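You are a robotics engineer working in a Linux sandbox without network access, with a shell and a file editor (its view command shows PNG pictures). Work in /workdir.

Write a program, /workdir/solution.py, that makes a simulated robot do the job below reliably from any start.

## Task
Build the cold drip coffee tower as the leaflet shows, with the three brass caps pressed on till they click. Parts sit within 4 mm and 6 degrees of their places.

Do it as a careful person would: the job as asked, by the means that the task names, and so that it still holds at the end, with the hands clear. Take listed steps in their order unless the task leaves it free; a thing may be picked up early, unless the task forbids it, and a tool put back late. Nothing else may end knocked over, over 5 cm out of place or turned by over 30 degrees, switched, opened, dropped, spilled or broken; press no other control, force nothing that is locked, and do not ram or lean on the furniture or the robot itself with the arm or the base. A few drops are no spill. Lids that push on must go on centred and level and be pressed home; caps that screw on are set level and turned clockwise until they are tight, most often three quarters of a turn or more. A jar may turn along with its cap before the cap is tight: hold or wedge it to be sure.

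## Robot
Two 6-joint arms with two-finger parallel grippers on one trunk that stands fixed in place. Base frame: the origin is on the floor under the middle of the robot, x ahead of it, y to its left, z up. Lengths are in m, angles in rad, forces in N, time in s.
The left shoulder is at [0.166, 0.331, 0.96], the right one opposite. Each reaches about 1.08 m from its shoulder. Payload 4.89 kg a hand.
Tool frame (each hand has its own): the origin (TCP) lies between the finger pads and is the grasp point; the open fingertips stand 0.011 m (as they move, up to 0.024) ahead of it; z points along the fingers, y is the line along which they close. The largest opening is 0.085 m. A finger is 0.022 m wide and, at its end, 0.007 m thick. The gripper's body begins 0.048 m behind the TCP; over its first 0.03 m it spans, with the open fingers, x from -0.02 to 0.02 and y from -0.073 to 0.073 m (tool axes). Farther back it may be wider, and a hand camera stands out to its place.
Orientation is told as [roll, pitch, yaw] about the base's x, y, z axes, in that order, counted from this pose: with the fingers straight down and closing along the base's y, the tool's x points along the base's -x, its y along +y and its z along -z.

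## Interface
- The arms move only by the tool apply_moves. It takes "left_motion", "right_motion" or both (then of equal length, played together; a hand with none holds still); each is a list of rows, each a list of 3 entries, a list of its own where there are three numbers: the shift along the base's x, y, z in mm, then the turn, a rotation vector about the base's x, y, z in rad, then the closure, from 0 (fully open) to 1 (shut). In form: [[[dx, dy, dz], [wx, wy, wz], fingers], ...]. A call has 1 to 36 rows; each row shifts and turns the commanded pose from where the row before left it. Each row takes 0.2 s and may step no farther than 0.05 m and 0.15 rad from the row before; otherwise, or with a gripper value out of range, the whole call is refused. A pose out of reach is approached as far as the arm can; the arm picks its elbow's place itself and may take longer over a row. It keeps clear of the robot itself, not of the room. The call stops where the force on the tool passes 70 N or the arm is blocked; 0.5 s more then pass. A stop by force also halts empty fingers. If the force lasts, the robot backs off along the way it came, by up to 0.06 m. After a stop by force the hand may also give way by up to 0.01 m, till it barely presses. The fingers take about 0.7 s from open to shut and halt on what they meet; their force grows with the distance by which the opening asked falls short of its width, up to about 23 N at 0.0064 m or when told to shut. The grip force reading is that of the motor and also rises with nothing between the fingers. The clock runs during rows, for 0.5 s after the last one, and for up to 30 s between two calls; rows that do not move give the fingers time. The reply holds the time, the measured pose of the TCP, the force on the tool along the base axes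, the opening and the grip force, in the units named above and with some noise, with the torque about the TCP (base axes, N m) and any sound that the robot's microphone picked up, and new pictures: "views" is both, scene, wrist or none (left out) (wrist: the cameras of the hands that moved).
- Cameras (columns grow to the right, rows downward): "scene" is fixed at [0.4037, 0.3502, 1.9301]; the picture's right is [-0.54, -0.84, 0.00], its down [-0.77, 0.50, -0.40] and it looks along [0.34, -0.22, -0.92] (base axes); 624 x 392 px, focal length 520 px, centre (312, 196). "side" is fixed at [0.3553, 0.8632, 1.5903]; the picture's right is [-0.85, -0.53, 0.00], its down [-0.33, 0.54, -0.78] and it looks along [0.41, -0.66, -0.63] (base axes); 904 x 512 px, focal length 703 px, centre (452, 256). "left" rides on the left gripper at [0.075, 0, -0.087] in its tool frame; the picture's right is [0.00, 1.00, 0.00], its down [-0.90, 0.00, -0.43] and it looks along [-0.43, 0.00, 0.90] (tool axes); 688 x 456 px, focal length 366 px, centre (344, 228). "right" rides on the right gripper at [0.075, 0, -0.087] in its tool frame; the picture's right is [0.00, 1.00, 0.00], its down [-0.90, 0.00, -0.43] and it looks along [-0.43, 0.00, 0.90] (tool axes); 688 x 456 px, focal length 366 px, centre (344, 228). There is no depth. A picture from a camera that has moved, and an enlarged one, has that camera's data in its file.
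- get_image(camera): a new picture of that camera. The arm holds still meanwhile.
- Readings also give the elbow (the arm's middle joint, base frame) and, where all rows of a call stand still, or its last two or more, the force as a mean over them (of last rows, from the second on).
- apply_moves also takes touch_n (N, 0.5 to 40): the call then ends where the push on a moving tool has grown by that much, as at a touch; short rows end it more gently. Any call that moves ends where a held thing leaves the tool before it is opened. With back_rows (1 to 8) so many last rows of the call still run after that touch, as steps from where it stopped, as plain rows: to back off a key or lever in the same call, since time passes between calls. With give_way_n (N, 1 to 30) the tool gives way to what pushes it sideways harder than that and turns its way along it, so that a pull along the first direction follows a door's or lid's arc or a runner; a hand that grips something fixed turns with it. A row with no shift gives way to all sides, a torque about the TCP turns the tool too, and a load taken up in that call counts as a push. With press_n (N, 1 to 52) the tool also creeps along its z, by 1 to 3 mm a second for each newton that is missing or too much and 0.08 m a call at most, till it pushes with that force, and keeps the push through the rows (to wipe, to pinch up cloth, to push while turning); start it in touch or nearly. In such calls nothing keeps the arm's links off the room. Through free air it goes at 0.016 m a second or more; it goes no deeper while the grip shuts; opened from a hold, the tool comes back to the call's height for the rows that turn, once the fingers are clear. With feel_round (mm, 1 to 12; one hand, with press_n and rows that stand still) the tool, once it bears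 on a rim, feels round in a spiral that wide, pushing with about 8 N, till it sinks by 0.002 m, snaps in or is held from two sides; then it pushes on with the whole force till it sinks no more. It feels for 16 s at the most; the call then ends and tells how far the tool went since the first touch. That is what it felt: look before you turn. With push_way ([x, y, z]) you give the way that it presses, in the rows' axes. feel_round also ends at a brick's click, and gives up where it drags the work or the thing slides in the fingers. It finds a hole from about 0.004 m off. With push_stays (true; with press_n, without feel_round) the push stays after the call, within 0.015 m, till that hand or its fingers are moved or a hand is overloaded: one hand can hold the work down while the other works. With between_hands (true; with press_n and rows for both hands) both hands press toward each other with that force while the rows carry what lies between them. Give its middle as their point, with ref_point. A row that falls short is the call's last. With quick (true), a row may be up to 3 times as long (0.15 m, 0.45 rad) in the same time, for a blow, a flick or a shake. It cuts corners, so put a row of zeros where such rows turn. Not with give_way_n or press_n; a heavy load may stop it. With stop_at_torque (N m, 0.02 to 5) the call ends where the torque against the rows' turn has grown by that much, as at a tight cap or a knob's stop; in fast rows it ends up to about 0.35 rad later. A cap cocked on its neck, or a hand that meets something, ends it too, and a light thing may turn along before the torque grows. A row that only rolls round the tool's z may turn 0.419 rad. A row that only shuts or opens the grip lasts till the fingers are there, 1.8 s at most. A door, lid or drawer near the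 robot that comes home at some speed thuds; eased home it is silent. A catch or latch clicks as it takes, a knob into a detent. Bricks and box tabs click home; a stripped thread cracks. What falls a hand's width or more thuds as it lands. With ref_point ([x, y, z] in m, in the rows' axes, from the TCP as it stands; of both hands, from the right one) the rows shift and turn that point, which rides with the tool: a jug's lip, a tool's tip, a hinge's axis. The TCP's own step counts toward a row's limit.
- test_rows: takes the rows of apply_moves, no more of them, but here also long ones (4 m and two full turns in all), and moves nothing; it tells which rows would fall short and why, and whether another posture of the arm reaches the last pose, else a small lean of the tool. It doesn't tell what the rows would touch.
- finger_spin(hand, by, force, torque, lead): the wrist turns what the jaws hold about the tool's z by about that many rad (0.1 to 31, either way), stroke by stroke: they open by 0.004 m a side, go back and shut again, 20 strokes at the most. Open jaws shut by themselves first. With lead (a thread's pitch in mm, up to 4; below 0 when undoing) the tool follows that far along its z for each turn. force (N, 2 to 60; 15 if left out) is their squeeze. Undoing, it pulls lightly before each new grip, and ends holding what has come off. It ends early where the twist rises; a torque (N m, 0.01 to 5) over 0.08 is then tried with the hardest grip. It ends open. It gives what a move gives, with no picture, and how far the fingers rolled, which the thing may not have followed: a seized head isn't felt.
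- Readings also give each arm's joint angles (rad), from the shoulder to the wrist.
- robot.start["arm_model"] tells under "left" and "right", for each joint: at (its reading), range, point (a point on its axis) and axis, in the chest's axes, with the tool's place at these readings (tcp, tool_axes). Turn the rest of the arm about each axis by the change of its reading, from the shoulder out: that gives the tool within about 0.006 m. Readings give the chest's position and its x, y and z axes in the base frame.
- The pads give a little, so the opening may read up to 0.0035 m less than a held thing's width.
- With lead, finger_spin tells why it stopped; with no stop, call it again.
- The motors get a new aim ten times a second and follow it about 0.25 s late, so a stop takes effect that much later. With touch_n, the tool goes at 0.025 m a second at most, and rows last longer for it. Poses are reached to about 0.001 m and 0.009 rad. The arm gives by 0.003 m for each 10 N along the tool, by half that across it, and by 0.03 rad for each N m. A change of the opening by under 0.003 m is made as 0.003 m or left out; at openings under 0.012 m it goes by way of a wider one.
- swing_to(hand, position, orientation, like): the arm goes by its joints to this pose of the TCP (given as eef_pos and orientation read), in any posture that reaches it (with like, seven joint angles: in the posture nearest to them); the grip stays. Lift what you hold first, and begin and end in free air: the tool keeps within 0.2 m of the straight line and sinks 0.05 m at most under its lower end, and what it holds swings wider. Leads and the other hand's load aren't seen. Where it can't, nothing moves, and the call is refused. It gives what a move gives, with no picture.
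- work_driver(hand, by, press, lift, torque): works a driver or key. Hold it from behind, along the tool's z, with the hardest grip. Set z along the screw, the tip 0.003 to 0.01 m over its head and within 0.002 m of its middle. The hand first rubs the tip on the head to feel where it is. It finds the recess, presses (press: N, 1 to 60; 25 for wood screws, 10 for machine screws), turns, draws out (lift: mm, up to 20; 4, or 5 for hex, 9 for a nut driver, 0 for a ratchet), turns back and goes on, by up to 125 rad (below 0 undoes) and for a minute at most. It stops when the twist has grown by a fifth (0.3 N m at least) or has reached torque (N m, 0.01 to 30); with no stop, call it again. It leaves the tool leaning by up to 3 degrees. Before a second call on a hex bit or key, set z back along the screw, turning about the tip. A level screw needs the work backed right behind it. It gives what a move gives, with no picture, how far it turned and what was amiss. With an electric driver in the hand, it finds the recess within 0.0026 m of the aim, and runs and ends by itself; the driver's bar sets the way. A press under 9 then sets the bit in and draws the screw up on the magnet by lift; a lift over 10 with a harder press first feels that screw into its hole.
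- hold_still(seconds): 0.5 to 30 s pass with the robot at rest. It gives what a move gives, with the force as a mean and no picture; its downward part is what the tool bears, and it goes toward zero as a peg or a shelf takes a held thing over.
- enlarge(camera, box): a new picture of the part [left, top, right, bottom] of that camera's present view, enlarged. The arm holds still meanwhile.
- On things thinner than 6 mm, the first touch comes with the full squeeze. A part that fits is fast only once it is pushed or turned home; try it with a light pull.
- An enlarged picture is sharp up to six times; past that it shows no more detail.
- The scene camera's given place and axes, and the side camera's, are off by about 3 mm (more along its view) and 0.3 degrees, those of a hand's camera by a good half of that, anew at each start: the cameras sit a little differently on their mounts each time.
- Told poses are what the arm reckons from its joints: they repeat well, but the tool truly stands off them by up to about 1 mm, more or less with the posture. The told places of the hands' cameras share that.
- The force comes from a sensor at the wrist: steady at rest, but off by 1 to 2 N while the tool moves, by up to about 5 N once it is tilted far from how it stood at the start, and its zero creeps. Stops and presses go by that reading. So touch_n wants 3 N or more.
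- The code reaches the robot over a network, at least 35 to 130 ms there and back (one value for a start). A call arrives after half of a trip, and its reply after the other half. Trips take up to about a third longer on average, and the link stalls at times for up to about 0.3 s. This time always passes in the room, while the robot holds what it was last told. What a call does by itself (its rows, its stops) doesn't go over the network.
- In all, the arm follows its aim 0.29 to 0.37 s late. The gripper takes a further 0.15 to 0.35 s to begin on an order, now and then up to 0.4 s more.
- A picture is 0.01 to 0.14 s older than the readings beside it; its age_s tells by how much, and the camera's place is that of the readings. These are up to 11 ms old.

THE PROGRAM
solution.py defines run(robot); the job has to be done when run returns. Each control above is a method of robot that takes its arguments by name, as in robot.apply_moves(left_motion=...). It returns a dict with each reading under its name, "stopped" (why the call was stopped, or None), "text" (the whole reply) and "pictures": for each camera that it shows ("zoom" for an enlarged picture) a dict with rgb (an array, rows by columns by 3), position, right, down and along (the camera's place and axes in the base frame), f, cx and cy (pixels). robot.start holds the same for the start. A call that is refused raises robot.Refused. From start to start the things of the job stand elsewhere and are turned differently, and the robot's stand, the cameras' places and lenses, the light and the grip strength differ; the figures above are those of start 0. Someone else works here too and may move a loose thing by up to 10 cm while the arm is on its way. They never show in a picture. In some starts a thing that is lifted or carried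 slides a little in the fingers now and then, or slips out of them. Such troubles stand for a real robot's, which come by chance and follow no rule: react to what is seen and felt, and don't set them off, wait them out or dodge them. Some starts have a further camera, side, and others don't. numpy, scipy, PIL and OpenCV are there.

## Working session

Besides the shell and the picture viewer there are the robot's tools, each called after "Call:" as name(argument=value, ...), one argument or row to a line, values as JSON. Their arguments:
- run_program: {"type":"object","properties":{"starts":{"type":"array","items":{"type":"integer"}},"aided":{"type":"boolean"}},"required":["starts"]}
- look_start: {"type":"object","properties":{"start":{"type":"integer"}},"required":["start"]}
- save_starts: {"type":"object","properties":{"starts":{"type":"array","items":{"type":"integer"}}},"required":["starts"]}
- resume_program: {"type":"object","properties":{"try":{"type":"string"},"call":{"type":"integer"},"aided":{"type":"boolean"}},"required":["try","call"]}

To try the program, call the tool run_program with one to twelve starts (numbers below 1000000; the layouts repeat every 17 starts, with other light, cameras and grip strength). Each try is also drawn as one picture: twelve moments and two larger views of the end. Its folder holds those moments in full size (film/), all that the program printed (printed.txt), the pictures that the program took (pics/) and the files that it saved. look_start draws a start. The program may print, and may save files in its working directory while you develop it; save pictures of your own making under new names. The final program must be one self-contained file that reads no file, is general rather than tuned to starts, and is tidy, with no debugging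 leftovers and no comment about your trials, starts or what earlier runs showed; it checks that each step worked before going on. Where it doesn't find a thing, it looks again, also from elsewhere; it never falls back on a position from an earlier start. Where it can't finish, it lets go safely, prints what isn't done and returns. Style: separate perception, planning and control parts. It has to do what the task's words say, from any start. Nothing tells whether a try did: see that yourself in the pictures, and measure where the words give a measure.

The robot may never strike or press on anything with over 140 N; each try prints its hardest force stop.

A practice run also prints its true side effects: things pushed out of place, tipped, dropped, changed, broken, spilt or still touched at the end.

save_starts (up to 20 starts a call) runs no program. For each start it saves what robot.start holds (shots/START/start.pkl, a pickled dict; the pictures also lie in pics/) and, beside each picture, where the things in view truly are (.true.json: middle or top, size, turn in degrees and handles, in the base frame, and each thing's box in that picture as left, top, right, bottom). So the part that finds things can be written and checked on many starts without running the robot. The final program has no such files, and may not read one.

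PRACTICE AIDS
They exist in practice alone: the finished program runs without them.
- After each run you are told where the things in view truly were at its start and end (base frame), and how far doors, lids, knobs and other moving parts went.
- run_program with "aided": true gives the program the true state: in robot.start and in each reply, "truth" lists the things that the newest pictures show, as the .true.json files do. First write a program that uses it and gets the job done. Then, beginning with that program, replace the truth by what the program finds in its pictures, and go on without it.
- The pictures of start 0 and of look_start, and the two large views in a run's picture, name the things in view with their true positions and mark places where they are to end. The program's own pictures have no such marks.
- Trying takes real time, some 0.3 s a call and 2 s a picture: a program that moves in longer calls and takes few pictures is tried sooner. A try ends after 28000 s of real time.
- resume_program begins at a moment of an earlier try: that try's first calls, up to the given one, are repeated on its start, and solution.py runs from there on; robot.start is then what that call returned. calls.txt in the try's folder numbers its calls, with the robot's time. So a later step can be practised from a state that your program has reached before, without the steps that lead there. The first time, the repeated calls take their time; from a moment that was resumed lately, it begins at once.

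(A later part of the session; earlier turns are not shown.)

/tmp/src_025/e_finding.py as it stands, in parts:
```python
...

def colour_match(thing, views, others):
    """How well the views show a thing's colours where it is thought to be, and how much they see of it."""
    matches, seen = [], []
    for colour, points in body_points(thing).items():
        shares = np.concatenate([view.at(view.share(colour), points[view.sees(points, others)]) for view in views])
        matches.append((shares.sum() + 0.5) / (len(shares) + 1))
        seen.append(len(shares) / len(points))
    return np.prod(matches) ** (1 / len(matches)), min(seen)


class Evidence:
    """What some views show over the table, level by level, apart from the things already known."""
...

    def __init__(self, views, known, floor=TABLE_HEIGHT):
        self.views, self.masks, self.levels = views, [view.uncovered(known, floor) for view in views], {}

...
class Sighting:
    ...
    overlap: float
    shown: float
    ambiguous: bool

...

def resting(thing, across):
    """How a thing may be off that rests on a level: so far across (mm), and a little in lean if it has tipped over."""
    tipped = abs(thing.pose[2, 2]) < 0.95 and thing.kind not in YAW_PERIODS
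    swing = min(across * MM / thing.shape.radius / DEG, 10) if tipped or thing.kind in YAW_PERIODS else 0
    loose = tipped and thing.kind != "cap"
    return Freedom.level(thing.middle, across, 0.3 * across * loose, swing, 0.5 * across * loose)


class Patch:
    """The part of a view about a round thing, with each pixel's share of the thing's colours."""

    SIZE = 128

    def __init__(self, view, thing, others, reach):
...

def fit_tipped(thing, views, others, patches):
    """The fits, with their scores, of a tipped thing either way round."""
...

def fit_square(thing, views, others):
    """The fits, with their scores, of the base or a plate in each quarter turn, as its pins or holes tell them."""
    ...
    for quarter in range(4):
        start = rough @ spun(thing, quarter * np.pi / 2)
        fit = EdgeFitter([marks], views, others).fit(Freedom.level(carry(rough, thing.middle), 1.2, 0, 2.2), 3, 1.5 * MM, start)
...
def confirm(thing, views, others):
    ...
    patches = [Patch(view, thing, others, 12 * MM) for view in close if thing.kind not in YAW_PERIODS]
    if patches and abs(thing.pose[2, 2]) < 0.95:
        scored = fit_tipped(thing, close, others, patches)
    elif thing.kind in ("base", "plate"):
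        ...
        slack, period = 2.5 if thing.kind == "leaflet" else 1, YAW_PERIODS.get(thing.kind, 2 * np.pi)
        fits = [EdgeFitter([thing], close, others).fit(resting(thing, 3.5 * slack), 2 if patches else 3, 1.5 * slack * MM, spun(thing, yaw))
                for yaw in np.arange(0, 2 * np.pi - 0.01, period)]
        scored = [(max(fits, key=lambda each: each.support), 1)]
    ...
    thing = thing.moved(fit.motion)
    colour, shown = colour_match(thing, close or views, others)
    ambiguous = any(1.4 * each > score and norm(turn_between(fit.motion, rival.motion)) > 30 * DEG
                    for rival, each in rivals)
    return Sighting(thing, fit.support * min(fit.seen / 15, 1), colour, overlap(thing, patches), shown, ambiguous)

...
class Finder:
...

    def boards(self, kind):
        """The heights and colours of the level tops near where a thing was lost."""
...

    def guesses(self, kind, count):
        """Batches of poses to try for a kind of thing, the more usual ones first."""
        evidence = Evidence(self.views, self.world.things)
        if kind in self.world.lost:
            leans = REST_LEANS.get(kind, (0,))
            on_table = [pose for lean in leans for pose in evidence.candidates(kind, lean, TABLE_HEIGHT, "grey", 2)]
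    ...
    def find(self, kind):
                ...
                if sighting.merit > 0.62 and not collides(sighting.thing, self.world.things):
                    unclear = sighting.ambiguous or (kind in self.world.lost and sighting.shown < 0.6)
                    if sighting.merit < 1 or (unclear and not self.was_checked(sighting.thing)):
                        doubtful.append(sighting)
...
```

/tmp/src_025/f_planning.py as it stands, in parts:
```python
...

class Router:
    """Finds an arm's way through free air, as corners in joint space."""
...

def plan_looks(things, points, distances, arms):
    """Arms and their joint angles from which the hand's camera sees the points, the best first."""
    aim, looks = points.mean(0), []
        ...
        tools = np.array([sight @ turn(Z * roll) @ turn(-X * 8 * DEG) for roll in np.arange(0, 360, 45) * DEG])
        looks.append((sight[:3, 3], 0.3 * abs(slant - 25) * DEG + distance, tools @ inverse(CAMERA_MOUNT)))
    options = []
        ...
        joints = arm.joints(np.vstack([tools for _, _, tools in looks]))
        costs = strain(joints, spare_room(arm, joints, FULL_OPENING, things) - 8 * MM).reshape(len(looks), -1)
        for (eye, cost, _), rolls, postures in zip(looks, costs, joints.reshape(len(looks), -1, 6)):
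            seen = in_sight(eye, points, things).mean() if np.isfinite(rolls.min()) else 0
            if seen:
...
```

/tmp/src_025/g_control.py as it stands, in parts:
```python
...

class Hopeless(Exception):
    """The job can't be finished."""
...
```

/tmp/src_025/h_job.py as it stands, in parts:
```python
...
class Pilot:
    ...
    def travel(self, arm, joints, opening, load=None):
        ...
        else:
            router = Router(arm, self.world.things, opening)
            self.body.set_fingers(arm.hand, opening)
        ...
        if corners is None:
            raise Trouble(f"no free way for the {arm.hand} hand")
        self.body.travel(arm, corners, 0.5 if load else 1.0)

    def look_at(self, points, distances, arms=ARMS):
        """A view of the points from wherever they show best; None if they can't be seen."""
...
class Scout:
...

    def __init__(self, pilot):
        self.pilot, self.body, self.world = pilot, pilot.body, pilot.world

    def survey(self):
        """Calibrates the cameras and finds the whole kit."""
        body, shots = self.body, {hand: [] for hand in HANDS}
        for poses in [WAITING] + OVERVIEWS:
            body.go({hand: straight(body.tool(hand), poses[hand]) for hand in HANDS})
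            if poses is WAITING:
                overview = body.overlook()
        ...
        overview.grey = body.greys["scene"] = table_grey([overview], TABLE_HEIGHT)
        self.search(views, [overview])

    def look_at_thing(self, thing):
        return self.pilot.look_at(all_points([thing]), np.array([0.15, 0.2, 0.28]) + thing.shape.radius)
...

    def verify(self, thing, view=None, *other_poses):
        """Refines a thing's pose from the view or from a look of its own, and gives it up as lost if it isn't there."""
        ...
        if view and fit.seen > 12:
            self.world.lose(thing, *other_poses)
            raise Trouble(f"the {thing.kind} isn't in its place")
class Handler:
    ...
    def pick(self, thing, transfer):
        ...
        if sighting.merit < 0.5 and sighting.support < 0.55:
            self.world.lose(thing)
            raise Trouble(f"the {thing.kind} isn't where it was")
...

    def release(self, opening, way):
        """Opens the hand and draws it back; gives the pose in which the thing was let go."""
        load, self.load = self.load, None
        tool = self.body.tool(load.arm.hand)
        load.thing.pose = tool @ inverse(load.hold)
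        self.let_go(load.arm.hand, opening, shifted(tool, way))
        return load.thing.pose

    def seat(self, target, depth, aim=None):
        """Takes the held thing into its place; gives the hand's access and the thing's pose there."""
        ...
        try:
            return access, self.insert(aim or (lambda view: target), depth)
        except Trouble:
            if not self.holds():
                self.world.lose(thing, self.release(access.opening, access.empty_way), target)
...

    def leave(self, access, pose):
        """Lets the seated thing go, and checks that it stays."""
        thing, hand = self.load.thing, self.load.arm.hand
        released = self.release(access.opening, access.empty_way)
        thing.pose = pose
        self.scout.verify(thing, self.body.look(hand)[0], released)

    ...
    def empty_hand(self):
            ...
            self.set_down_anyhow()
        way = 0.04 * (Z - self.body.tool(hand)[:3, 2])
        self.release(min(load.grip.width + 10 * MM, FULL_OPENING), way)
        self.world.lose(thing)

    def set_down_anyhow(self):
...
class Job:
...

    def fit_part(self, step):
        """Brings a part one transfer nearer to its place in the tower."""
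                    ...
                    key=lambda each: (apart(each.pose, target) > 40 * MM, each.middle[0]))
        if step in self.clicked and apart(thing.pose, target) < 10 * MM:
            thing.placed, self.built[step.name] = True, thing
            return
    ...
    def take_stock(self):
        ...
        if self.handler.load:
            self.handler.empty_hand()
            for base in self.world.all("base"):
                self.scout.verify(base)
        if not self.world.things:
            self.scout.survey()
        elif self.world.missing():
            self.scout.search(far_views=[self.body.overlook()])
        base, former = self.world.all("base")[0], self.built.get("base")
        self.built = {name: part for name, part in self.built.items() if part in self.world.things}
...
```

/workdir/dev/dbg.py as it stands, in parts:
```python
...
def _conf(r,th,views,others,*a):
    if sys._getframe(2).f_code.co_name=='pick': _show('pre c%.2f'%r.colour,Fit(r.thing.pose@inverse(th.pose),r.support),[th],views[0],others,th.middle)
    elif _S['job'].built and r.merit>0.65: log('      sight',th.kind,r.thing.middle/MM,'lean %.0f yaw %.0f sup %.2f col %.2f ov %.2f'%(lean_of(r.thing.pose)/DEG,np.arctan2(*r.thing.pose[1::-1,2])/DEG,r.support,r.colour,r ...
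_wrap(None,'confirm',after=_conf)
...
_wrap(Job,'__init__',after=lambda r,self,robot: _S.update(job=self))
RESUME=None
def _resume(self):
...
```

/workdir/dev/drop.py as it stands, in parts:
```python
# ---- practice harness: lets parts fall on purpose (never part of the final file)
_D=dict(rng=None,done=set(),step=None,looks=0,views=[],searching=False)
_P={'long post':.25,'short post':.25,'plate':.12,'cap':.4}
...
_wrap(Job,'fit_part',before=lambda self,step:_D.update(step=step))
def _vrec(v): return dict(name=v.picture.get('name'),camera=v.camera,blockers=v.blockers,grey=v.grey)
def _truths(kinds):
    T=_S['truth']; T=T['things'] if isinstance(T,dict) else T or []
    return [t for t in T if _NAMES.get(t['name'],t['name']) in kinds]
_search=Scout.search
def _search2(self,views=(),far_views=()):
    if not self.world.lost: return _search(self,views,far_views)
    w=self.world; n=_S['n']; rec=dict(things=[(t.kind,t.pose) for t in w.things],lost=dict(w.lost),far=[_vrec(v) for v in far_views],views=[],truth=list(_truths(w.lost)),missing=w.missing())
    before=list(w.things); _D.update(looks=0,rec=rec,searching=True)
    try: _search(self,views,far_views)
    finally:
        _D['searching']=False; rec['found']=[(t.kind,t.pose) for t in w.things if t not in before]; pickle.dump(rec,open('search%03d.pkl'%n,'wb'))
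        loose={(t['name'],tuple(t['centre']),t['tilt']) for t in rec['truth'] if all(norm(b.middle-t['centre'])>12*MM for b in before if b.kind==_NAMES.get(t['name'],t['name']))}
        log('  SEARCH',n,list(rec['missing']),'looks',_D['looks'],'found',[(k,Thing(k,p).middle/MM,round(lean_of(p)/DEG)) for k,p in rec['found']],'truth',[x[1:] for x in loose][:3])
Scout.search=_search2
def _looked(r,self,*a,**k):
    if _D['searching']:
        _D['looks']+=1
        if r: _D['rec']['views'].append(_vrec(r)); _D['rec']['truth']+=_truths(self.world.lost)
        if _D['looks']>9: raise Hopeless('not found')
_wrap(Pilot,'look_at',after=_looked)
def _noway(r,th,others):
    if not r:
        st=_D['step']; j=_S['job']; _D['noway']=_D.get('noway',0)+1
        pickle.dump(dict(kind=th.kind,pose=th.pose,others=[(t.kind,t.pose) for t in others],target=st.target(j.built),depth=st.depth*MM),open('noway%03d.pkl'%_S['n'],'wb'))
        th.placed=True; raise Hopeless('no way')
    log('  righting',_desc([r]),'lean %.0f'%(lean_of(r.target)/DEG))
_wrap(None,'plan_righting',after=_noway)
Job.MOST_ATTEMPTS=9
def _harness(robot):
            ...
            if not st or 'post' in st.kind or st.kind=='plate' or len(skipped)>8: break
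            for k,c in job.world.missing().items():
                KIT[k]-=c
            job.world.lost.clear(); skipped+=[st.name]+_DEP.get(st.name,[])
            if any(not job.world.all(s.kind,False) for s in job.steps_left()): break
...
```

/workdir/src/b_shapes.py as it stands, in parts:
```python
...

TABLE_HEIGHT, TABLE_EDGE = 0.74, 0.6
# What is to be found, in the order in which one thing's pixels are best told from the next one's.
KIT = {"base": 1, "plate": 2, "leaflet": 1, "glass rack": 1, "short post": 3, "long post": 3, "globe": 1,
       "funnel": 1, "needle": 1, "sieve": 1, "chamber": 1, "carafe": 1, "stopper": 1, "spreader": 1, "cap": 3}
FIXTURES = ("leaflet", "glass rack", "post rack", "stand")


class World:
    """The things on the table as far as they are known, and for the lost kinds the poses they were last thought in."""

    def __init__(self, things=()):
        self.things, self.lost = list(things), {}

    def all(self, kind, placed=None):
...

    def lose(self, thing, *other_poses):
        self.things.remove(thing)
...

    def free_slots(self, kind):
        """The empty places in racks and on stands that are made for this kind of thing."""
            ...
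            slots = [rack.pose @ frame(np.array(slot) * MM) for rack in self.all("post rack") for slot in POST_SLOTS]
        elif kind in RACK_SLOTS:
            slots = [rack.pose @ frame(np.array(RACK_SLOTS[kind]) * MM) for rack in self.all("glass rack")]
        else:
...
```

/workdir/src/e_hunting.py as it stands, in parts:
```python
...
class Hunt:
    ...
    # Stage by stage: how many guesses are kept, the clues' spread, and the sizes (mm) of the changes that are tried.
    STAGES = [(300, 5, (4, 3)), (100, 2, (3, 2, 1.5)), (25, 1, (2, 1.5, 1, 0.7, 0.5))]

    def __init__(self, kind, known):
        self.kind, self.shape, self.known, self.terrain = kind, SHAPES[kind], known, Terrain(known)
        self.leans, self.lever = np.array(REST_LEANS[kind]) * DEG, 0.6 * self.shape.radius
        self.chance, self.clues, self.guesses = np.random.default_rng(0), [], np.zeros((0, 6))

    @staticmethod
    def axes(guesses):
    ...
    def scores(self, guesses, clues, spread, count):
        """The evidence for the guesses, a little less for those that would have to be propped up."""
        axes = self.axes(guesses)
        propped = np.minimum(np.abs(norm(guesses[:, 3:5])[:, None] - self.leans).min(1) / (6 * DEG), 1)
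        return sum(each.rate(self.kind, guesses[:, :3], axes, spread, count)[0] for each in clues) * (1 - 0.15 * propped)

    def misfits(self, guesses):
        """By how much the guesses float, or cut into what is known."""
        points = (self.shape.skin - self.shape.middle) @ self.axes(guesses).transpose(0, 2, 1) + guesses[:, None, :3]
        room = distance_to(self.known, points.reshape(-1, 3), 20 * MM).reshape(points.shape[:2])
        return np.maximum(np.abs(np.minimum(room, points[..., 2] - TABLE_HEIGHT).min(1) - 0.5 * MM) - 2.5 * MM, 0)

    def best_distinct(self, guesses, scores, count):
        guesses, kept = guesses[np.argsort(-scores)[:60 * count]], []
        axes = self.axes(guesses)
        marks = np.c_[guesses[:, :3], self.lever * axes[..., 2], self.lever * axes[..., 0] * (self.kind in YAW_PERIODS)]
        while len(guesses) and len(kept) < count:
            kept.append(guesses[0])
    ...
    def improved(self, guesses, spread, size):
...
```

```bash
cd /workdir/dev && python - <<'E'
from ed import sub
sub('src/b_shapes.py',
('''TABLE_HEIGHT, TABLE_EDGE = 0.74, 0.6
''','''TABLE_HEIGHT, TABLE_EDGE = 0.74, 0.6


def let_down(thing, others, most):
    """The thing after a straight fall of at most so far, till it bears on the table or on one of the others."""
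    falls = np.arange(0, most, 0.5 * MM)
    points = (carry(thing.pose, thing.shape.skin) - np.outer(falls, Z)[:, None]).reshape(-1, 3)
    room = np.minimum(distance_to(others, points, 2 * MM), points[:, 2] - TABLE_HEIGHT).reshape(len(falls), -1).min(1)
    return thing.moved(frame(-Z * falls[np.cumprod(room > min(room[0], 0) - 0.3 * MM).sum() - 1]))


'''),
('''    """The things on the table as far as they are known, and for the lost kinds the poses they were last thought in."""

    def __init__(self, things=()):
        self.things, self.lost = list(things), {}
''','''    """The things on the table as far as they are known, and the lost ones as they would lie after a straight fall."""

    def __init__(self, things=()):
        self.things, self.lost = list(things), []
'''),
(('''    def lose(self, thing''','''    def free_slots'''),'''    def lose(self, thing):
        self.things.remove(thing)
        self.lost.append(let_down(thing, self.things, 0.4))

'''))
sub('src/e_finding.py',
('''    def __init__(self, views, known, floor=TABLE_HEIGHT):
        self.views, self.masks, self.levels = views, [view.uncovered(known, floor) for view in views], {}''','''    def __init__(self, views, known):
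        self.views, self.masks, self.levels = views, [view.uncovered(known) for view in views], {}'''),
(('def resting(thing','class Patch'),'''def resting(thing, across):
    """How a thing at rest may be off: so far across (mm), and a little in height and lean unless it lies squarely."""
    square = thing.kind in FIXTURES or lean_of(thing.pose) < 1 * DEG
    loose = not square and not is_lying_cap(thing)
    swing = min(across * MM / thing.shape.radius / DEG, 10) if not square or thing.kind in YAW_PERIODS else 0
    return Freedom.level(thing.middle, across, 0.3 * across * loose, swing, 0.5 * across * loose)


def is_lying_cap(thing):
    return thing.kind == "cap" and abs(lean_of(thing.pose) - np.pi / 2) < 1 * DEG


'''),
(('def fit_tipped','def fit_square'),'''def fit_lying_cap(thing, views, others, patches):
    """The fits, with their scores, of a lying cap either way round."""
    for start in likely_turns(thing, patches, 12 * MM) + [np.eye(4)]:
        fit = EdgeFitter([thing], views, others).fit(resting(thing.moved(start), 1), 3, 0.8 * MM, start)
        yield fit, fit.support * fit.seen ** 0.7 * overlap(thing.moved(fit.motion), patches) ** 3


'''),
("start = rough @ spun(thing, quarter * np.pi / 2)","start = rough @ thing.pose @ turn(Z * quarter * np.pi / 2) @ inverse(thing.pose)"),
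('''    if patches and abs(thing.pose[2, 2]) < 0.95:
        scored = fit_tipped(thing, close, others, patches)''','''    if patches and is_lying_cap(thing):
        scored = fit_lying_cap(thing, close, others, patches)'''),
('''        fits = [EdgeFitter([thing], close, others).fit(resting(thing, 3.5 * slack), 2 if patches else 3, 1.5 * slack * MM, spun(thing, yaw))
                for yaw in np.arange(0, 2 * np.pi - 0.01, period)]''','''        fitter, freedom = EdgeFitter([thing], close, others), resting(thing, 3.5 * slack)
        fits = [fitter.fit(freedom, 3, 1.5 * slack * MM, spun(thing, yaw)) for yaw in np.arange(0, 6.2, period)]'''),
(('    def boards(self','    def guesses'),''),
(('        if kind in self.world.lost:\n            leans','        if kind in RACK_SLOTS:\n            yield self.world.free_slots'),''),
('''                    unclear = sighting.ambiguous or (kind in self.world.lost and sighting.shown < 0.6)
                    if sighting.merit < 1 or (unclear and not self.was_checked(sighting.thing)):''','''                    if sighting.merit < 1 or (sighting.ambiguous and not self.was_checked(sighting.thing)):'''),
('''    shown: float
''',''),
('''    colour, shown = colour_match(thing, close or views, others)''','''    colour = colour_match(thing, close or views, others)'''),
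("colour, overlap(thing, patches), shown, ambiguous)","colour, overlap(thing, patches), ambiguous)"),
(('def colour_match','class Evidence'),'''def colour_match(thing, views, others):
    """How well the views show a thing's colours where it is thought to be."""
    matches = []
    for colour, points in body_points(thing).items():
        shares = np.concatenate([view.at(view.share(colour), points[view.sees(points, others)]) for view in views])
        matches.append((shares.sum() + 0.5) / (len(shares) + 1))
    return np.prod(matches) ** (1 / len(matches))


'''))
sub('src/e_hunting.py',
('''    STAGES = [(300, 5, (4, 3)), (100, 2, (3, 2, 1.5)), (25, 1, (2, 1.5, 1, 0.7, 0.5))]
''','''    STAGES = [(300, 5, (4, 3)), (100, 2, (3, 2, 1.5)), (25, 1, (2, 1.5, 1, 0.7, 0.5))]
    # The evidence by which one view bears a guess out; less will do for glass and steel.
    ENOUGH = {"cap": 0.6, "spreader": 0.4, "stopper": 0.4, "chamber": 0.22, "globe": 0.2, "funnel": 0.22, "base": 0.2}
'''),
('''        self.chance, self.clues, self.guesses = np.random.default_rng(0), [], np.zeros((0, 6))
''','''        self.chance, self.clues, self.guesses = np.random.default_rng(0), [], np.zeros((0, 6))
        self.enough, self.checked = self.ENOUGH.get(kind, 0.28), np.zeros((0, 3))
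'''),
('''        axes = self.axes(guesses)
        propped = np.minimum(np.abs(norm(guesses[:, 3:5])[:, None] - self.leans).min(1) / (6 * DEG), 1)
        return sum(each.rate(self.kind, guesses[:, :3], axes, spread, count)[0] for each in clues) * (1 - 0.15 * propped)

    def misfits(self, guesses):
        """By how much the guesses float, or cut into what is known."""
        points = (self.shape.skin - self.shape.middle) @ self.axes(guesses).transpose(0, 2, 1) + guesses[:, None, :3]
        room = distance_to(self.known, points.reshape(-1, 3), 20 * MM).reshape(points.shape[:2])
        return np.maximum(np.abs(np.minimum(room, points[..., 2] - TABLE_HEIGHT).min(1) - 0.5 * MM) - 2.5 * MM, 0)
''','''        axes = self.axes(guesses)
        evidence = sum(each.rate(self.kind, guesses[:, :3], axes, spread, count)[0] for each in clues)
        return evidence * (1 - 0.15 * self.propped(guesses))

    def propped(self, guesses):
        """From 0 for a lean at which the thing rests by itself, to 1 for leans far from these."""
        return np.minimum(np.abs(norm(guesses[:, 3:5])[:, None] - self.leans).min(1) / (6 * DEG), 1)

    def plausible(self, guesses, scores):
        """The scores, lessened for guesses that float, cut into what is known, or lean with nothing to prop them."""
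        spokes = (self.shape.skin - self.shape.middle) @ self.axes(guesses).transpose(0, 2, 1)
        points = guesses[:, None, :3] + spokes
        room = distance_to(self.known, points.reshape(-1, 3), 20 * MM).reshape(points.shape[:2])
        misfit = np.maximum(np.abs(np.minimum(room, points[..., 2] - TABLE_HEIGHT).min(1) - 0.5 * MM) - 2.5 * MM, 0)
        level = np.ptp(self.terrain.under(points + 0.15 * spokes, 1), axis=1) < 2 * MM
        return scores - 20 * misfit - 0.3 * np.abs(scores) * level * self.propped(guesses)
'''),
('''        scores -= 20 * self.misfits(trials.reshape(-1, 6)).reshape(scores.shape)
''','''        scores = self.plausible(trials.reshape(-1, 6), scores.ravel()).reshape(scores.shape)
'''),
('''        leaders = np.c_[np.argsort(-scores, 1)[:, :4], 0 * rows]''','''        leaders = np.c_[np.argsort(-scores, 1)[:, :3], 2 * scores[:, ::2].argmax(1), 0 * rows]'''),
(('    def ratings(self',None),'''    def witnesses(self, guess, least):
        """The views that see much of the guess and show at least so much evidence for that."""
        evidence, seen = np.hstack([each.rate(self.kind, guess[None, :3], self.axes(guess[None]), 1, 128)
                                    for each in self.clues])
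        return [each.view for each, good in zip(self.clues, (seen > 0.35) & (evidence > least * seen)) if good]

    def checks(self, guess):
        return np.sum(norm(self.checked - guess[:3]) < 0.5 * self.shape.radius + 10 * MM)

    def suspect(self, fussiness):
        """The best guess that is worth a look from elsewhere, and the eyes that have seen it; None if there is none."""
        for guess in self.guesses:
            views = self.witnesses(guess, fussiness * self.enough)
            if views and self.checks(guess) < min(len(views), 3):
                self.checked = np.vstack([self.checked, guess[:3]])
                return self.thing(guess), [view.eye for view in views]
        return None

    def settled(self, guess):
        """The guess as a thing; where it all but rests by itself, it is made to."""
        lean = self.leans[np.argmin(np.abs(self.leans - norm(guess[3:5])))]
        if abs(lean - norm(guess[3:5])) > (15 if self.kind == "cap" else 2.5) * DEG:
            return self.thing(guess)
        thing = self.thing(np.r_[guess[:3] + 6 * MM * Z, lean * unit(guess[3:5]), guess[5]])
        lowered = let_down(thing, self.known, 12 * MM)
        return lowered if 1 * MM < apart(thing.pose, lowered.pose) < 11 * MM else thing.moved(frame(-6 * MM * Z))

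    def catch(self):
        """The thing, once views from two sides bear one of the best guesses out; else None."""
        for guess in self.guesses[:3]:
            views = self.witnesses(guess, self.enough)
            sights = unit(np.reshape([view.eye for view in views], (-1, 3)) - guess[:3])
            if np.min(sights @ sights.T, initial=1) < np.cos((8 if self.checks(guess) else 25) * DEG):
                sighting = confirm(self.settled(guess), views, self.known)
                if sighting.support > 0.3 and (self.checks(guess) > 1 or not sighting.ambiguous):
                    return sighting.thing
        return None


class Hopes:
    """For places just over the table and over what stands on it, how likely it is that what is sought is there."""

    def __init__(self, terrain, lost=()):
        level = grid(np.arange(TABLE_EDGE + 0.02, 1.13, 0.02), np.arange(-0.64, 0.65, 0.02), [0])
        self.places = np.unique(np.vstack([level + np.outer(terrain.under(level, layer) + 12 * MM, Z)
                                           for layer in (0, 1)]).round(4), axis=0)
        self.weights = np.where(self.places[:, 2] < TABLE_HEIGHT + 0.1, 0.01, 0.002)
        for thing, (spread, weight) in itertools.product(lost, [(0.025, 10), (0.09, 1), (0.2, 0.1)]):
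            below = self.places[:, 2] < thing.middle[2] + 0.05
            self.weights += weight * below * np.exp(-(norm((self.places - thing.middle)[:, :2]) / spread) ** 2)

    def next_places(self, views, things):
        """The likeliest patch of the places that the views haven't shown."""
        weights = self.weights * (distance_to(things, self.places + 10 * MM * Z, 20 * MM) > 12 * MM)
        for view in views:
            framed = view.frames(view.project(self.places)[0], 30) & (norm(self.places - view.eye) < 0.5)
            weights[framed & view.sees(self.places, things)] *= 0.003
        close = norm(self.places[:, None] - self.places) < 0.07
        aimed = close[np.argmax(close @ weights)]
        aimed = aimed & (weights > 0.1 * weights[aimed].max())
        self.weights[aimed] *= 0.15
        return self.places[aimed]
'''))
sub('src/f_planning.py',
('''def plan_looks(things, points, distances, arms):
    """Arms and their joint angles from which the hand's camera sees the points, the best first."""''','''def plan_looks(world, points, distances, arms, former_eyes):
    """Arms and their joint angles from which the hand's camera sees the points anew, the best first."""'''),
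('''        looks.append((sight[:3, 3], 0.3 * abs(slant - 25) * DEG + distance, tools @ inverse(CAMERA_MOUNT)))''','''        likeness = max([unit(eye - aim) @ -sight[:3, 2] for eye in former_eyes], default=0)
        cost = 0.3 * abs(slant - 25) * DEG + distance + 10 * max(likeness - 0.8, 0)
        looks.append((sight[:3, 3], cost, tools @ inverse(CAMERA_MOUNT)))'''),
('''        costs = strain(joints, spare_room(arm, joints, FULL_OPENING, things) - 8 * MM).reshape(len(looks), -1)''','''        room = spare_room(arm, joints, FULL_OPENING, world.things + world.lost)
        costs = strain(joints, room - 8 * MM).reshape(len(looks), -1)'''),
("in_sight(eye, points, things).mean() if","in_sight(eye, points, world.things).mean() if"),
('''class Router:''','''def plan_leaving(load, tool, others):
    """The opening and the shift with which the hand gets clear of what it has held."""
    thing = Thing(load.thing.kind, tool @ inverse(load.hold))
    cost, opening, way = Site(load.arm, thing, others, [load.grip], leeway=3 * MM).empty_way(tool, load.grip.width)
    return (opening, way) if np.isfinite(cost) else (min(load.grip.width + 6 * MM, FULL_OPENING), 0 * way)


class Router:'''))
sub('src/h_job.py',
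("router = Router(arm, self.world.things, opening)","router = Router(arm, self.world.things + self.world.lost, opening)"),
(('    def look_at(self','\n\n# ====='),'''    def look_at(self, points, distances=(0.26, 0.32), arms=ARMS, former_eyes=()):
        """A view of the points from wherever they show best; None if they can't be seen."""
        for arm, joints in plan_looks(self.world, points, distances, arms, former_eyes)[:4]:
            try:
                self.reach(arm, arm.poses(joints[None])[0], FULL_OPENING)
            except NoWay:
                continue
            return self.body.look(arm.hand)[0]
        return None
'''),
('raise Trouble(f"no free way','raise NoWay(f"no free way'),
(('    def look_at_thing','    def verify'),'''    def look_at_thing(self, thing, former_eyes=()):
        distances = np.array([0.15, 0.2, 0.28]) + thing.shape.radius
        return self.pilot.look_at(all_points([thing]), distances, former_eyes=former_eyes)

    def find_kit(self, views, far_views):
        """Looks into the views, then at doubtful sightings and at unseen places, till nothing is missing."""
        world, hopes, checked = self.world, Hopes(Terrain([])), []
        for _ in range(self.MOST_LOOKS):
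            finder = Finder(world, views, far_views, checked)
            doubtful = [sighting.thing for kind in world.missing() for sighting in finder.find(kind)]
            if not world.missing():
                return
            unchecked = [thing for thing in doubtful if not finder.was_checked(thing)]
            if unchecked:
                checked.append(unchecked[0].middle)
                view = self.look_at_thing(unchecked[0])
            else:
                view = self.pilot.look_at(hopes.next_places(views, world.things))
            views += [view] * bool(view)
        raise Hopeless(f"not found: {', '.join(world.missing())}")

    def recover(self, lost):
        """Looks at unseen places and at whatever might be the lost thing, till it is found."""
        known = [thing for thing in self.world.things if not (lost.kind == "base" and thing.placed)]
        hunt, views = Hunt(lost.kind, known), []
        hopes = Hopes(hunt.terrain, [lost])
        for count in range(self.MOST_LOOKS):
            suspect = hunt.suspect(max(1.5 - 0.1 * count, 0.9))
            view = self.look_at_thing(*suspect) if suspect else self.pilot.look_at(hopes.next_places(views, known))
            if view:
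                views.append(view)
                hunt.add(view)
                found = hunt.catch()
                if found:
                    self.world.lost.remove(lost)
                    self.world.things.append(found)
                    return
        raise Hopeless(f"the {lost.kind} is nowhere to be seen")

'''),
("        self.search(views, [overview])","        self.find_kit(views, [overview])"),
('''    def __init__(self, pilot):
        self.pilot, self.body''','''    MOST_LOOKS = 40

    def __init__(self, pilot):
        self.pilot, self.body'''),
("def verify(self, thing, view=None, *other_poses):","def verify(self, thing, view=None):"),
("self.world.lose(thing, *other_poses)","self.world.lose(thing)"),
('''    def release(self, opening, way):
        """Opens the hand and draws it back; gives the pose in which the thing was let go."""
        load, self.load = self.load, None
        tool = self.body.tool(load.arm.hand)
        load.thing.pose = tool @ inverse(load.hold)
        self.let_go(load.arm.hand, opening, shifted(tool, way))
        return load.thing.pose

''',''),
(('''        try:
            return access, self.insert(''','    def leave'),'''        return access, self.insert(aim or (lambda view: target), depth)

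'''),
('''        released = self.release(access.opening, access.empty_way)
        thing.pose = pose
        self.scout.verify(thing, self.body.look(hand)[0], released)''','''        thing.pose, self.load = pose, None
        self.let_go(hand, access.opening, shifted(self.body.tool(hand), access.empty_way))
        self.scout.verify(thing, self.body.look(hand)[0])'''),
('''        way = 0.04 * (Z - self.body.tool(hand)[:3, 2])
        self.release(min(load.grip.width + 10 * MM, FULL_OPENING), way)
        self.world.lose(thing)
''','''        tool = self.body.tool(hand)
        opening, way = plan_leaving(load, tool, others)
        thing.pose, self.load = tool @ inverse(load.hold), None
        self.world.lose(thing)
        self.let_go(hand, opening, shifted(tool, way))
'''),
('''        if step in self.clicked and apart(thing.pose, target) < 10 * MM:
''','''        if self.sits(step, thing, target):
'''),
('''    def fit_part(self, step):''','''    def sits(self, step, thing, target):
        """Whether a part that was given up as lost is in its place after all."""
        if step.kind == "cap":
            return step in self.clicked and apart(thing.pose, target) < 10 * MM
        askew = norm(turn_between(thing.pose, target)) if step.kind == "plate" else lean_of(thing.pose)
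        return apart(thing.pose, target) < 3 * MM and askew < 2.5 * DEG

    def fit_part(self, step):'''),
('''            self.handler.empty_hand()
            for base in self.world.all("base"):
                self.scout.verify(base)
        if not self.world.things:
            self.scout.survey()
        elif self.world.missing():
            self.scout.search(far_views=[self.body.overlook()])
''','''            self.handler.empty_hand()
            for base in self.world.all("base"):
                self.scout.verify(base)
        while self.world.lost:
            self.scout.recover(self.world.lost[-1])
        if self.world.missing():
            self.scout.survey()
'''))
sub('src/g_control.py',('''class Hopeless(''','''class NoWay(Trouble):
    """There is no free way for an arm; it hasn't moved."""


class Hopeless('''))
E
grep -n "shown\|Finder\|\.lost" /workdir/src/*.py | cut -c1-160
```

```text
/workdir/src/b_shapes.py:300:        self.things, self.lost = list(things), []
/workdir/src/b_shapes.py:313:        self.lost.append(let_down(thing, self.things, 0.4))
/workdir/src/e_finding.py:157:        self.share, self.shown = (cv2.warpAffine(image.astype(np.float32), warp, (self.SIZE,) * 2)
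/workdir/src/e_finding.py:173:        gains = cv2.filter2D((self.share - 0.4) * self.shown, -1, self.silhouette(thing), borderType=cv2.BORDER_CONSTANT)
/workdir/src/e_finding.py:180:        core, around = self.shown * (depth > 1.2 + 0.8 * self.scale), self.shown * (depth < 0) * (depth > -7)
/workdir/src/e_finding.py:247:class Finder:
/workdir/src/e_finding.py:341:    shown = {part: part.moved(motion) for part in near}
/workdir/src/e_finding.py:344:        part = shown[built[name]]
/workdir/src/e_finding.py:345:        around = others + [each for each in shown.values() if each is not part]
/workdir/src/e_hunting.py:196:        shown = np.flatnonzero(view.frames(view.project(places)[0], -10) & (norm(places - view.eye) < 0.5))[:count]
/workdir/src/e_hunting.py:197:        places, layers, count = places[shown] * [1, 1, 0], layers[shown], len(shown)
/workdir/src/e_hunting.py:319:        """The likeliest patch of the places that the views haven't shown."""
/workdir/src/f_planning.py:470:        room = spare_room(arm, joints, FULL_OPENING, world.things + world.lost)
/workdir/src/h_job.py:38:            router = Router(arm, self.world.things + self.world.lost, opening)
/workdir/src/h_job.py:96:            finder = Finder(world, views, far_views, checked)
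/workdir/src/h_job.py:122:                    self.world.lost.remove(lost)
/workdir/src/h_job.py:187:        """Shuts the fingers on a thing whose edges have shown with this support."""
/workdir/src/h_job.py:417:        while self.world.lost:
/workdir/src/h_job.py:418:            self.scout.recover(self.world.lost[-1])
```

```bash
cd /workdir/dev && python - <<'E'
from ed import sub
sub('src/h_job.py',('''        body, shots = self.body, {hand: [] for hand in HANDS}
''','''        body, shots = self.body, {hand: [] for hand in HANDS}
        for hand in HANDS if self.world.things else ():
            self.pilot.withdraw(hand)
'''))
sub('dev/drop.py',
(('def _vrec(v)','def _noway'),''),
("""            for k,c in job.world.missing().items():
                KIT[k]-=c
""","""            for k,c in job.world.missing().items():
                KIT[k]-=c
"""),
("Job.MOST_ATTEMPTS=9","Job.MOST_ATTEMPTS=9; Scout.MOST_LOOKS=18"),
(",looks=0,views=[],searching=False",""),
("_D['noway']=_D.get('noway',0)+1\n        pickle.dump(dict(kind=th.kind,pose=th.pose,others=[(t.kind,t.pose) for t in others],target=st.target(j.built),depth=st.depth*MM),open('noway%03d.pkl'%_S['n'],'wb'))\n","\n"),
("""    log('  righting',_desc([r]),'lean %.0f'%(lean_of(r.target)/DEG))
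""",""))
sub('dev/dbg.py',
("""    elif _S['job'].built and r.merit>0.65: log(""","""    elif _S['job'].built: log("""),
("RESUME=None","""def _vrec(v): return dict(name=v.picture.get('name'),camera=v.camera,blockers=v.blockers,grey=v.grey)
def _truths(kinds):
    T=_S['truth']; T=T['things'] if isinstance(T,dict) else T or []
    return [t for t in T if _NAMES.get(t['name'],t['name']) in kinds]
_recover=Scout.recover
def _recover2(self,lost):
    w=self.world; n=_S['n']; rec=_S['rec']=dict(things=[(t.kind,t.pose) for t in w.things],lost={lost.kind:[lost.pose]},far=[],views=[],truth=[],missing={lost.kind:1})
    before=list(w.things); c0=time.process_time()
    try: _recover(self,lost)
    finally:
        rec['found']=[(t.kind,t.pose) for t in w.things if t not in before]; pickle.dump(rec,open('search%03d.pkl'%n,'wb'))
        loose={(tuple(t['centre']),t['tilt']) for t in rec['truth'] if all(norm(b.middle-t['centre'])>12*MM for b in before if b.kind==lost.kind)}
        log('  SEARCH',n,lost.kind,'from',lost.middle/MM,'looks',len(rec['views']),'cpu %.0f'%(time.process_time()-c0),'found',[(Thing(k,p).middle/MM,round(lean_of(p)/DEG)) for k,p in rec['found']],'truth',list(loose)[:3])
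Scout.recover=_recover2
def _added(r,self,view):
    _S['rec']['views'].append(_vrec(view)); _S['rec']['truth']+=_truths([self.kind])
    for g in self.guesses[:1]:
        e=np.hstack([c.rate(self.kind,g[None,:3],self.axes(g[None]),1,128) for c in self.clues])
        log('      best',g[:3]/MM,'lean %.0f'%(norm(g[3:5])/DEG),' '.join('%.0f(%.0f)'%(100*a,10*b) for a,b in e.T if b>.2))
_wrap(Hunt,'add',after=_added)
def _noway0(r,th,others):
    if not r:
        j=_S['job']; st=j.steps_left()[0]
        pickle.dump(dict(kind=th.kind,pose=th.pose,others=[(t.kind,t.pose) for t in others],target=st.target(j.built),depth=st.depth*MM),open('noway%03d.pkl'%_S['n'],'wb'))
    else: log('  righting',_desc([r]),'lean %.0f'%(lean_of(r.target)/DEG))
_wrap(None,'plan_righting',after=_noway0)
RESUME=None"""))
E
cd ..; python dev/build.py dev/dbg.py dev/drop.py; cat > /tmp/c6.py <<'E'
import sys,time; sys.path.insert(0,'/workdir/dev')
from cases import *
np.set_printoptions(precision=0,suppress=True,linewidth=200)
C={r['id']:r for r in all_cases()}
for i in sys.argv[1:]:
    r=C[i]; kind=r['kind']; V=views_of(r); known=things(r['things'])
    lost=let_down(Thing(kind,r['lost'][kind][0]),known,.4)
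    t0=time.time(); h=Hunt(kind,known); hp=Hopes(h.terrain,[lost]); w=World(known); w.lost=[lost]
    p=hp.next_places([],known); L=plan_looks(w,p,(.26,.32),ARMS,())
    print(i,kind,'ghost',lost.middle/MM,'aim',p.mean(0)/MM,len(p),'looks',len(L),'%.1f'%(time.time()-t0))
    for k,v in enumerate(V):
        h.add(v); f=h.catch()
        if f: print('   found',k,(f.middle-(r['true']['centre'] if r['true'] else 0))/MM,round(lean_of(f.pose)/DEG),r['true'] and r['true']['tilt']); break
        s=h.suspect(1.2)
        if s: print('   suspect',k,s[0].middle/MM,len(plan_looks(w,all_points([s[0]]),np.array([.15,.2,.28])+s[0].shape.radius,ARMS,s[1])))
E
export OMP_NUM_THREADS=1; python /tmp/c6.py 6/178 4/349 2/225 4/463 > /tmp/a.out 2>&1 & python /tmp/c6.py 4/289 9/166 12/82 6/389 4/421 15/848; wait; cat /tmp/a.out
```

```text
4/289 short post ghost [922. 304. 794.] aim [916. 306. 787.] 17 looks 80 1.1
   suspect 0 [920. 308. 786.] 114
   found 1 [-0.  0. -3.] 91 90
9/166 chamber ghost [1031. -179.  797.] aim [1006. -184.  752.] 10 looks 49 1.0
   suspect 0 [1015. -183.  771.] 62
   found 1 [-1. -0.  2.] 60 60
12/82 funnel ghost [876. -36. 798.] aim [880. -37. 772.] 15 looks 112 1.7
   suspect 0 [ 821. -118.  757.] 190
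   suspect 1 [934. -87. 804.] 142
   found 2 [-2.  1. -0.] 48 48
6/389 cap ghost [672.  23. 749.] aim [673.  24. 752.] 19 looks 134 0.8
   suspect 0 [610.  18. 746.] 242
4/421 cap ghost [ 808. -184.  749.] aim [ 805. -185.  752.] 20 looks 108 0.8
   suspect 0 [ 841. -196.  749.] 154
15/848 cap ghost [673. 124. 750.] aim [675. 125. 752.] 20 looks 152 0.8
   suspect 0 [716. 202. 749.] 201
6/178 plate ghost [884. 140. 783.] aim [880. 144. 774.] 16 looks 100 1.3
   suspect 0 [885. 125. 781.] 144
   found 1 [-1.  1. -0.] 7 7
4/349 cap ghost [735. -89. 749.] aim [735. -88. 752.] 21 looks 129 1.2
   suspect 0 [ 797. -198.  751.] 171
   suspect 1 [ 798. -199.  745.] 169
2/225 sieve ghost [ 863. -282.  771.] aim [ 862. -281.  752.] 20 looks 93 1.6
   suspect 0 [ 867. -331.  766.] 134
   found 1 [ 1. -1.  1.] 84 85
4/463 globe ghost [ 874.  -37. 1085.] aim [880. -38. 768.] 10 looks 78 1.4
   suspect 0 [1023.  -80.  780.] 58
   found 2 [ 1.  0. -2.] 68 69
```

```bash
cd /workdir/dev && python - <<'E'
from ed import sub
sub('src/e_finding.py',("0.3 * across * loose, swing, 0.5 * across * loose","0.2 * across * loose, swing, 0.4 * across * loose"))
sub('src/e_hunting.py',
(('    def settled(self','    def catch'),'''    def grounded(self, thing):
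        """The thing brought to bear on what is under it, where that takes only a little lift or fall."""
        lowered = let_down(thing.moved(frame(6 * MM * Z)), self.known, 12 * MM)
        return lowered if apart(thing.pose, lowered.pose) < 5.2 * MM else thing

    def sighting(self, guess, views):
        """The guess as the views show it; where it all but rests by itself, it is made to."""
        lean = self.leans[np.argmin(np.abs(self.leans - norm(guess[3:5])))]
        if abs(lean - norm(guess[3:5])) > (15 if self.kind == "cap" else 2.5) * DEG:
            return confirm(self.thing(guess), views, self.known)
        resting_guess = np.r_[guess[:3], lean * unit(guess[3:5]), guess[5]]
        sighting = confirm(self.grounded(self.thing(resting_guess)), views, self.known)
        sighting.thing = self.grounded(sighting.thing)
        return sighting

'''),
("sighting = confirm(self.settled(guess), views, self.known)","sighting = self.sighting(guess, views)"))
E
cd ..; awk '/DROP short post/{c++} c>=2' runs/025_start0/log.txt | grep -v "sight\|fit_illusion" | cut -c1-220 | head -40; echo ....; grep -n -A14 "can't be put" runs/025_start15/log.txt | grep -v sight | cut -c1-200 | head -5;  grep -n -B14 "can't be put" runs/025_start15/log.txt | cut -c1-200 | head -24
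```

```text
  DROP short post 0 row 15 23 [818.8 237.8 923.9] lean 0
    shut #329 0.0 16.6
  !! #329 harness drop
  look [840.7  52.7 762.3] 104 ('right28', array([ 701.3, -187.5,  957.6])) {'short post': 1}
      verify right28 base 1 d [0.2 0.  0. ] w0.1 sup 0.79 n 123 lean 0.0 err [1.  0.3 0.5] tilt 0
  look [796.8 236.8 752. ] 19 ('left72', array([708. , 234.5, 994.2])) {'short post': 1}
  SEARCH 336 ['short post'] looks 1 found [('short post', array([849. , 209.5, 771.7]), 91)] truth [((0.846, 0.209, 0.775), 99)]
STEP short post 0 #340 t=949 real=2106 cpu=225
  plan short post [849.  209.5 771.7] l90/h90/4.6
      pre c0.63 left73 short post 1 d [-0.7 -2.1  0.1] w0.4 sup 0.64 n 0 lean 91.0 err [ 2.3 -1.5 -3.2] tilt 99
      grasp left74 short post 1 d [ 0.2  0.3 -0. ] w0.8 sup 0.51 n 151 lean 91.3 err [ 2.5 -1.3 -3.2] tilt 99
    shut #347 22.8 22.7
      SLID left75 short post 1 d [-35.9 -81.3   8.1] w46.8 sup 0.78 n 110 lean 128.4 err [ -1.7 -71.9 -35.8] tilt 99
  !! #349 the short post can't be put there as it is held
    #352 t=982 {'touch_n': 5} | stopped in row 14 (left hand): touch {} F [-0.2, -1.4, 0.2] z 856.1
    #353 t=984 {} |  {'heard': 'thud'} F [-0.2, -1.2, 0.1] z 856.1
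  look [840.9  52.7 762.3] 104 ('right29', array([ 701.1, -186.6,  957. ])) {'short post': 1}
      verify right29 base 1 d [-0.   0.1  0. ] w0.0 sup 0.11 n 123 lean 0.0 err [20.  30.4  0.5] tilt 0
  !! #357 the base isn't in its place
  look [680.   0. 752.] 37 ('left76', array([634.9,  75.3, 994.4])) {'base': 1, 'short post': 1}
  look [860.  111.9 752. ] 27 ('left77', array([781. , 248.4, 956.5])) {'base': 1}
  look [827.7  29.8 762.3] 104 ('right30', array([ 828. , -147.8,  990.3])) {'base': 1}
  look [652.3 213.8 752. ] 13 ('left78', array([696.1, 288.9, 995.4])) {'base': 1}
  look [1079.   59.  752.] 20 ('left79', array([1079.2,  271. ,  897.9])) {'base': 1}
  look [ 880. -320.  752.] 37 ('right31', array([ 741.6, -398.6,  956.4])) {'base': 1}
  look [980. 440. 752.] 37 ('left80', array([905. , 395.2, 994.9])) {'base': 1}
  look [700. 500. 752.] 37 ('left81', array([700.3, 410.5, 993.4])) {'base': 1}
  look [ 680. -480.  752.] 37 ('right32', array([ 680. , -389.9,  995.2])) {'base': 1}
  look [1020.6 -361.1  752. ] 36 ('right33', array([1019.7, -450.3,  995.2])) {'base': 1}
  SEARCH 358 ['base', 'short post'] looks 10 found [('short post', array([655. ,  11. , 751.5]), 90)] truth [((0.822, 0.028, 0.757), 0), ((0.892, 0.052, 0.973), 1), ((0.8, -0.081, 0.975), 11)]
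  GIVEUP short post 0 not found
END #386 t=1120 real=2392 cpu=271
....
759:  !! #800 the plate can't be put there as it is held
760-      hand left214 plate 1 d [-0.  -0.7 -0.3] w0.6 sup 0.94 n 72 lean 0.2 err [-0.  -0.1  0. ] tilt 0
761-    #805 t=1730 {'touch_n': 5} | stopped in row 10 (left hand): touch {} F [-0.1, 0.1, 1.2] z 777.8
762-    lowered to -0.3 lateral [-0.2  0.7]
763-      verify left215 plate 1 d [-0.2  0.1  0. ] w0.1 sup 0.94 n 191 lean 0.0 err [ 0.2 -0.6  0. ] tilt 0
745-STEP upper plate #790 t=1701 real=4062 cpu=199
746-  plan plate [959.3 269.4 771. ] l16/h12/5.3
747-  look [922.8  45.  997.5] 24 ('left210', array([ 842. ,   46.1, 1223.3])) {}
748-      verify left210 short post 1 d [ 5. -2.  0.] w0.0 sup 0.81 n 192 lean 0.0 err [-0.8 -0.4  0. ] tilt 0
749-      verify left210 short post 1 d [ 0.1 -0.3  0. ] w0.0 sup 0.88 n 200 lean 0.0 err [-0.1 -0.3  0. ] tilt 0
750-      verify left210 short post 1 d [-0.7  0.2  0. ] w0.0 sup 0.79 n 203 lean 0.0 err [-0.4 -0.3 -0. ] tilt 0
751-      verify left210 spreader 1 d [ 0.1 -0.4  0. ] w0.0 sup 0.86 n 126 lean 0.0 err [-0.5 -0.4  0.5] tilt 0
752-      verify left210 sieve 1 d [ 1.7 -0.6  0. ] w0.0 sup 0.70 n 99 lean 0.0 err [ 1.3 -1.4  0. ] tilt 0
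753-      verify left210 chamber 1 d [-1.5 -0.2  0. ] w0.0 sup 0.86 n 119 lean 0.0 err [ 0.7 -1.3  0. ] tilt 0
754-      pre c0.88 left211 plate 1 d [0.3 0.1 0. ] w0.0 sup 0.95 n 0 lean 0.0 err [ 0.6 -0.6  0. ] tilt 0
755-      grasp left212 plate 1 d [-0.1 -0.   0. ] w0.0 sup 0.95 n 87 lean 0.0 err [ 0.5 -0.6  0. ] tilt 0
756-    shut #798 62.4 24.6
757-      fit_illusion left212 plate 1 d [ 0.1 -0.  -0.1] w0.0 sup 0.95 n 87 lean 0.0 err [ 0.5 -0.6 -0.1] tilt 0
758-      hand left213 plate 1 d [-0.1 -0.7 -0.3] w0.6 sup 0.95 n 72 lean 1.0 err [-0.   0.1 -0.3] tilt 1
759:  !! #800 the plate can't be put there as it is held
```

```bash
cd /workdir; ls runs/025*/noway*; grep -n -B12 -A6 "force on the tool changed" runs/025_start6/log.txt | grep -v "sight\|fit_illusion" | cut -c1-200; echo; grep -n -A25 "SEARCH 349" runs/025_start4/log.txt | grep -v "sight\|fit_illusion" | cut -c1-200
```

```text
runs/025_start4/noway475.pkl
33-  look [ 952.1 -397.5  808. ] 52 ('right16', array([ 885.4, -395.9,  990.9])) {'funnel': 1}
34-  look [980. 400. 752.] 37 ('left9', array([892.2, 400.4, 996.2])) {'funnel': 1}
35-  look [680. 400. 752.] 37 ('left10', array([635.6, 477.5, 996.1])) {'funnel': 1}
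36-  look [ 680. -500.  752.] 37 ('right17', array([ 677.8, -411.1,  996.6])) {'funnel': 1}
37-  look [1090.  -40.  752.] 14 None {'funnel': 1}
38-  look [900.  554.7 752. ] 34 ('left11', array([822.5, 511. , 995.5])) {'funnel': 1}
39-  SEARCH 54 ['funnel'] looks 10 found [] truth [((0.85, -0.041, 0.836), 0)]
40-  GIVEUP funnel not found
41-  plan cap [996.7 -85.4 751. ] r56/h18/5.6+l76/h20/4.9
42-      pre c0.97 right18 cap 1 d [ 0.5 -0.1  0. ] w2.0 sup 0.63 n 0 lean 90.0 
43-    #83 t=269 {'touch_n': 7} | stopped in row 10 (right hand): touch {} F [2.5, -0.7, -1.1] z 811.6
44:  !! #83 the right hand didn't arrive (stopped in row 10 (right hand): the force on the tool changed by as much as was asked; the commanded pose now lies on the row's line, as far along as the tool
45-  look [998.2 -78.2 752. ] 22 ('right19', array([909.1, -76. , 996.8])) {'cap': 1}
49-  SEARCH 85 ['cap'] looks 1 found [('cap', array([997.5, -84.9, 751. ]), 90)] truth []
50-  plan cap [997.5 -84.9 751. ] r56/h18/5.5+l76/h20/4.9

248:  SEARCH 349 ['cap'] looks 2 found [('cap', array([ 796.5, -198.2,  751. ]), 90)] truth []
249-STEP cap 1 #355 t=1076 real=2332 cpu=325
250-  plan cap [ 707.1 -383.2  751. ] r68/h22/4.8
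251-      pre c0.96 right31 cap 1 d [-0.4  0.  -0. ] w0.3 sup 0.68 n 0 lean 90.0 
252-      grasp right32 cap 1 d [ 0.1 -0.2  0. ] w0.1 sup 0.68 n 90 lean 90.0 
253-    shut #362 22.1 28.3
255-      hand right33 cap 1 d [-0.1 -0.  -0.2] w0.0 sup 0.69 n 72 lean 90.0 
256-      hand right34 cap 1 d [-0.   0.1 -0.2] w0.1 sup 0.71 n 72 lean 0.5 
257-      fit_bearers right34 plate 4 d [0.2 0.2 0. ] w0.0 sup 0.77 n 132 lean 0.0 err [-0.  1. -0.] tilt 0
258-      fit_bearers right34 short post 1 d [0.  0.1 0. ] w0.0 sup 0.64 n 48 lean 0.0 err [-0.5  0.4 -0. ] tilt 0
259-    #369 t=1109 {'touch_n': 5} | stopped in row 18 (right hand): touch {} F [0.1, 0.2, 1.4] z 1049.1
260-    lowered to 2.1 lateral [-0.2 -0.2]
261-    #370 t=1114 {'touch_n': 18} | stopped in row 22 (right hand): touch {'heard': 'snap'} F [0.3, 1.4, 1.9] z 1047.5
262-      verify right35 cap 1 d [1.1 0.7 0. ] w0.0 sup 0.73 n 67 lean 0.0 
263-STEP cap 2 #373 t=1118 real=2443 cpu=326
264-  plan cap [ 791.2 -144.4  751. ] r68/h22/4.9
265-      pre c0.03 right36 cap 1 d [-0.1 -0.   0. ] w0.0 sup 0.04 n 0 lean 90.0 
266-  !! #375 the cap isn't where it was
267-  look [ 760. -120.  752.] 37 ('right37', array([ 761. , -208.8,  997. ])) {'cap': 1}
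269-  look [ 787.7 -197.1  820. ] 14 ('right38', array([ 737.2, -168.3,  981.3])) {'cap': 1}
270-  look [ 633.7 -186.2  752. ] 16 ('right39', array([ 590.2, -109.6,  997.3])) {'cap': 1}
271-  look [ 983.2 -208.4  752. ] 19 ('right40', array([ 738. , -208.4,  840.7])) {'cap': 1}
272-  look [1000. -540.  752.] 37 ('right41', array([ 910.5, -540.6,  997.2])) {'cap': 1}
273-  look [700. 400. 752.] 37 ('left81', array([657.4, 476.3, 995.1])) {'cap': 1}
```

```bash
cd /workdir; python dev/build.py dev/dbg.py dev/drop.py; cat > /tmp/c7.py <<'E'
import sys,time; sys.path.insert(0,'/workdir/dev')
from cases import *
np.set_printoptions(precision=0,suppress=True,linewidth=200)
r=pickle.load(open(sys.argv[1],'rb')); th=Thing(r['kind'],r['pose']); others=things(r['others'])
print(th.middle/MM, th.pose[:3,2]*100,[(t.kind,t.middle/MM) for t in others if t.kind in('base','glass rack','leaflet')])
T=Terrain(others+[th]); im=np.clip((T.layers[1]-.74)/.3,0,1)**.4*255
cv2.imwrite('/tmp/o1.png',cv2.resize(im[::-1,::-1],None,fx=2,fy=2))
for s in SEARCHES:
    t0=time.time(); S=pick_sites(th,others,s); print([(x.arm,len(x.grips),round(x.costs.min(),1),(common_grip([x]) or [None])[0]) for x in S],time.time()-t0)
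E
python /tmp/c7.py runs/025_start4/noway475.pkl; cd dev; python - <<'E'
from cases import *
C={r['id']:r for r in all_cases()}; r=C['4/463']
a=cv2.imread('/tmp/o1.png'); V=views_of(r)
b=np.hstack([cv2.resize(v.rgb[...,::-1],(520,345)) for v in V[1:3]]); cv2.imwrite('/tmp/o.png',np.vstack([a[60:450],b]))
E
```

```text
[1021.  -80.  781.] [-21.  91.  35.] [('base', array([886.,  43., 757.])), ('leaflet', array([1109.,  -64.,  872.])), ('glass rack', array([ 950., -279.,  792.]))]
[] 0.054613351821899414
[] 0.49227333068847656
[(Arm(hand='right', flipped=False), 2, np.float64(4.2), None)] 0.8371248245239258[ WARN:0@0.717] global loadsave.cpp:1063 imwrite_ Unsupported depth image for selected encoder is fallbacked to CV_8U.
```

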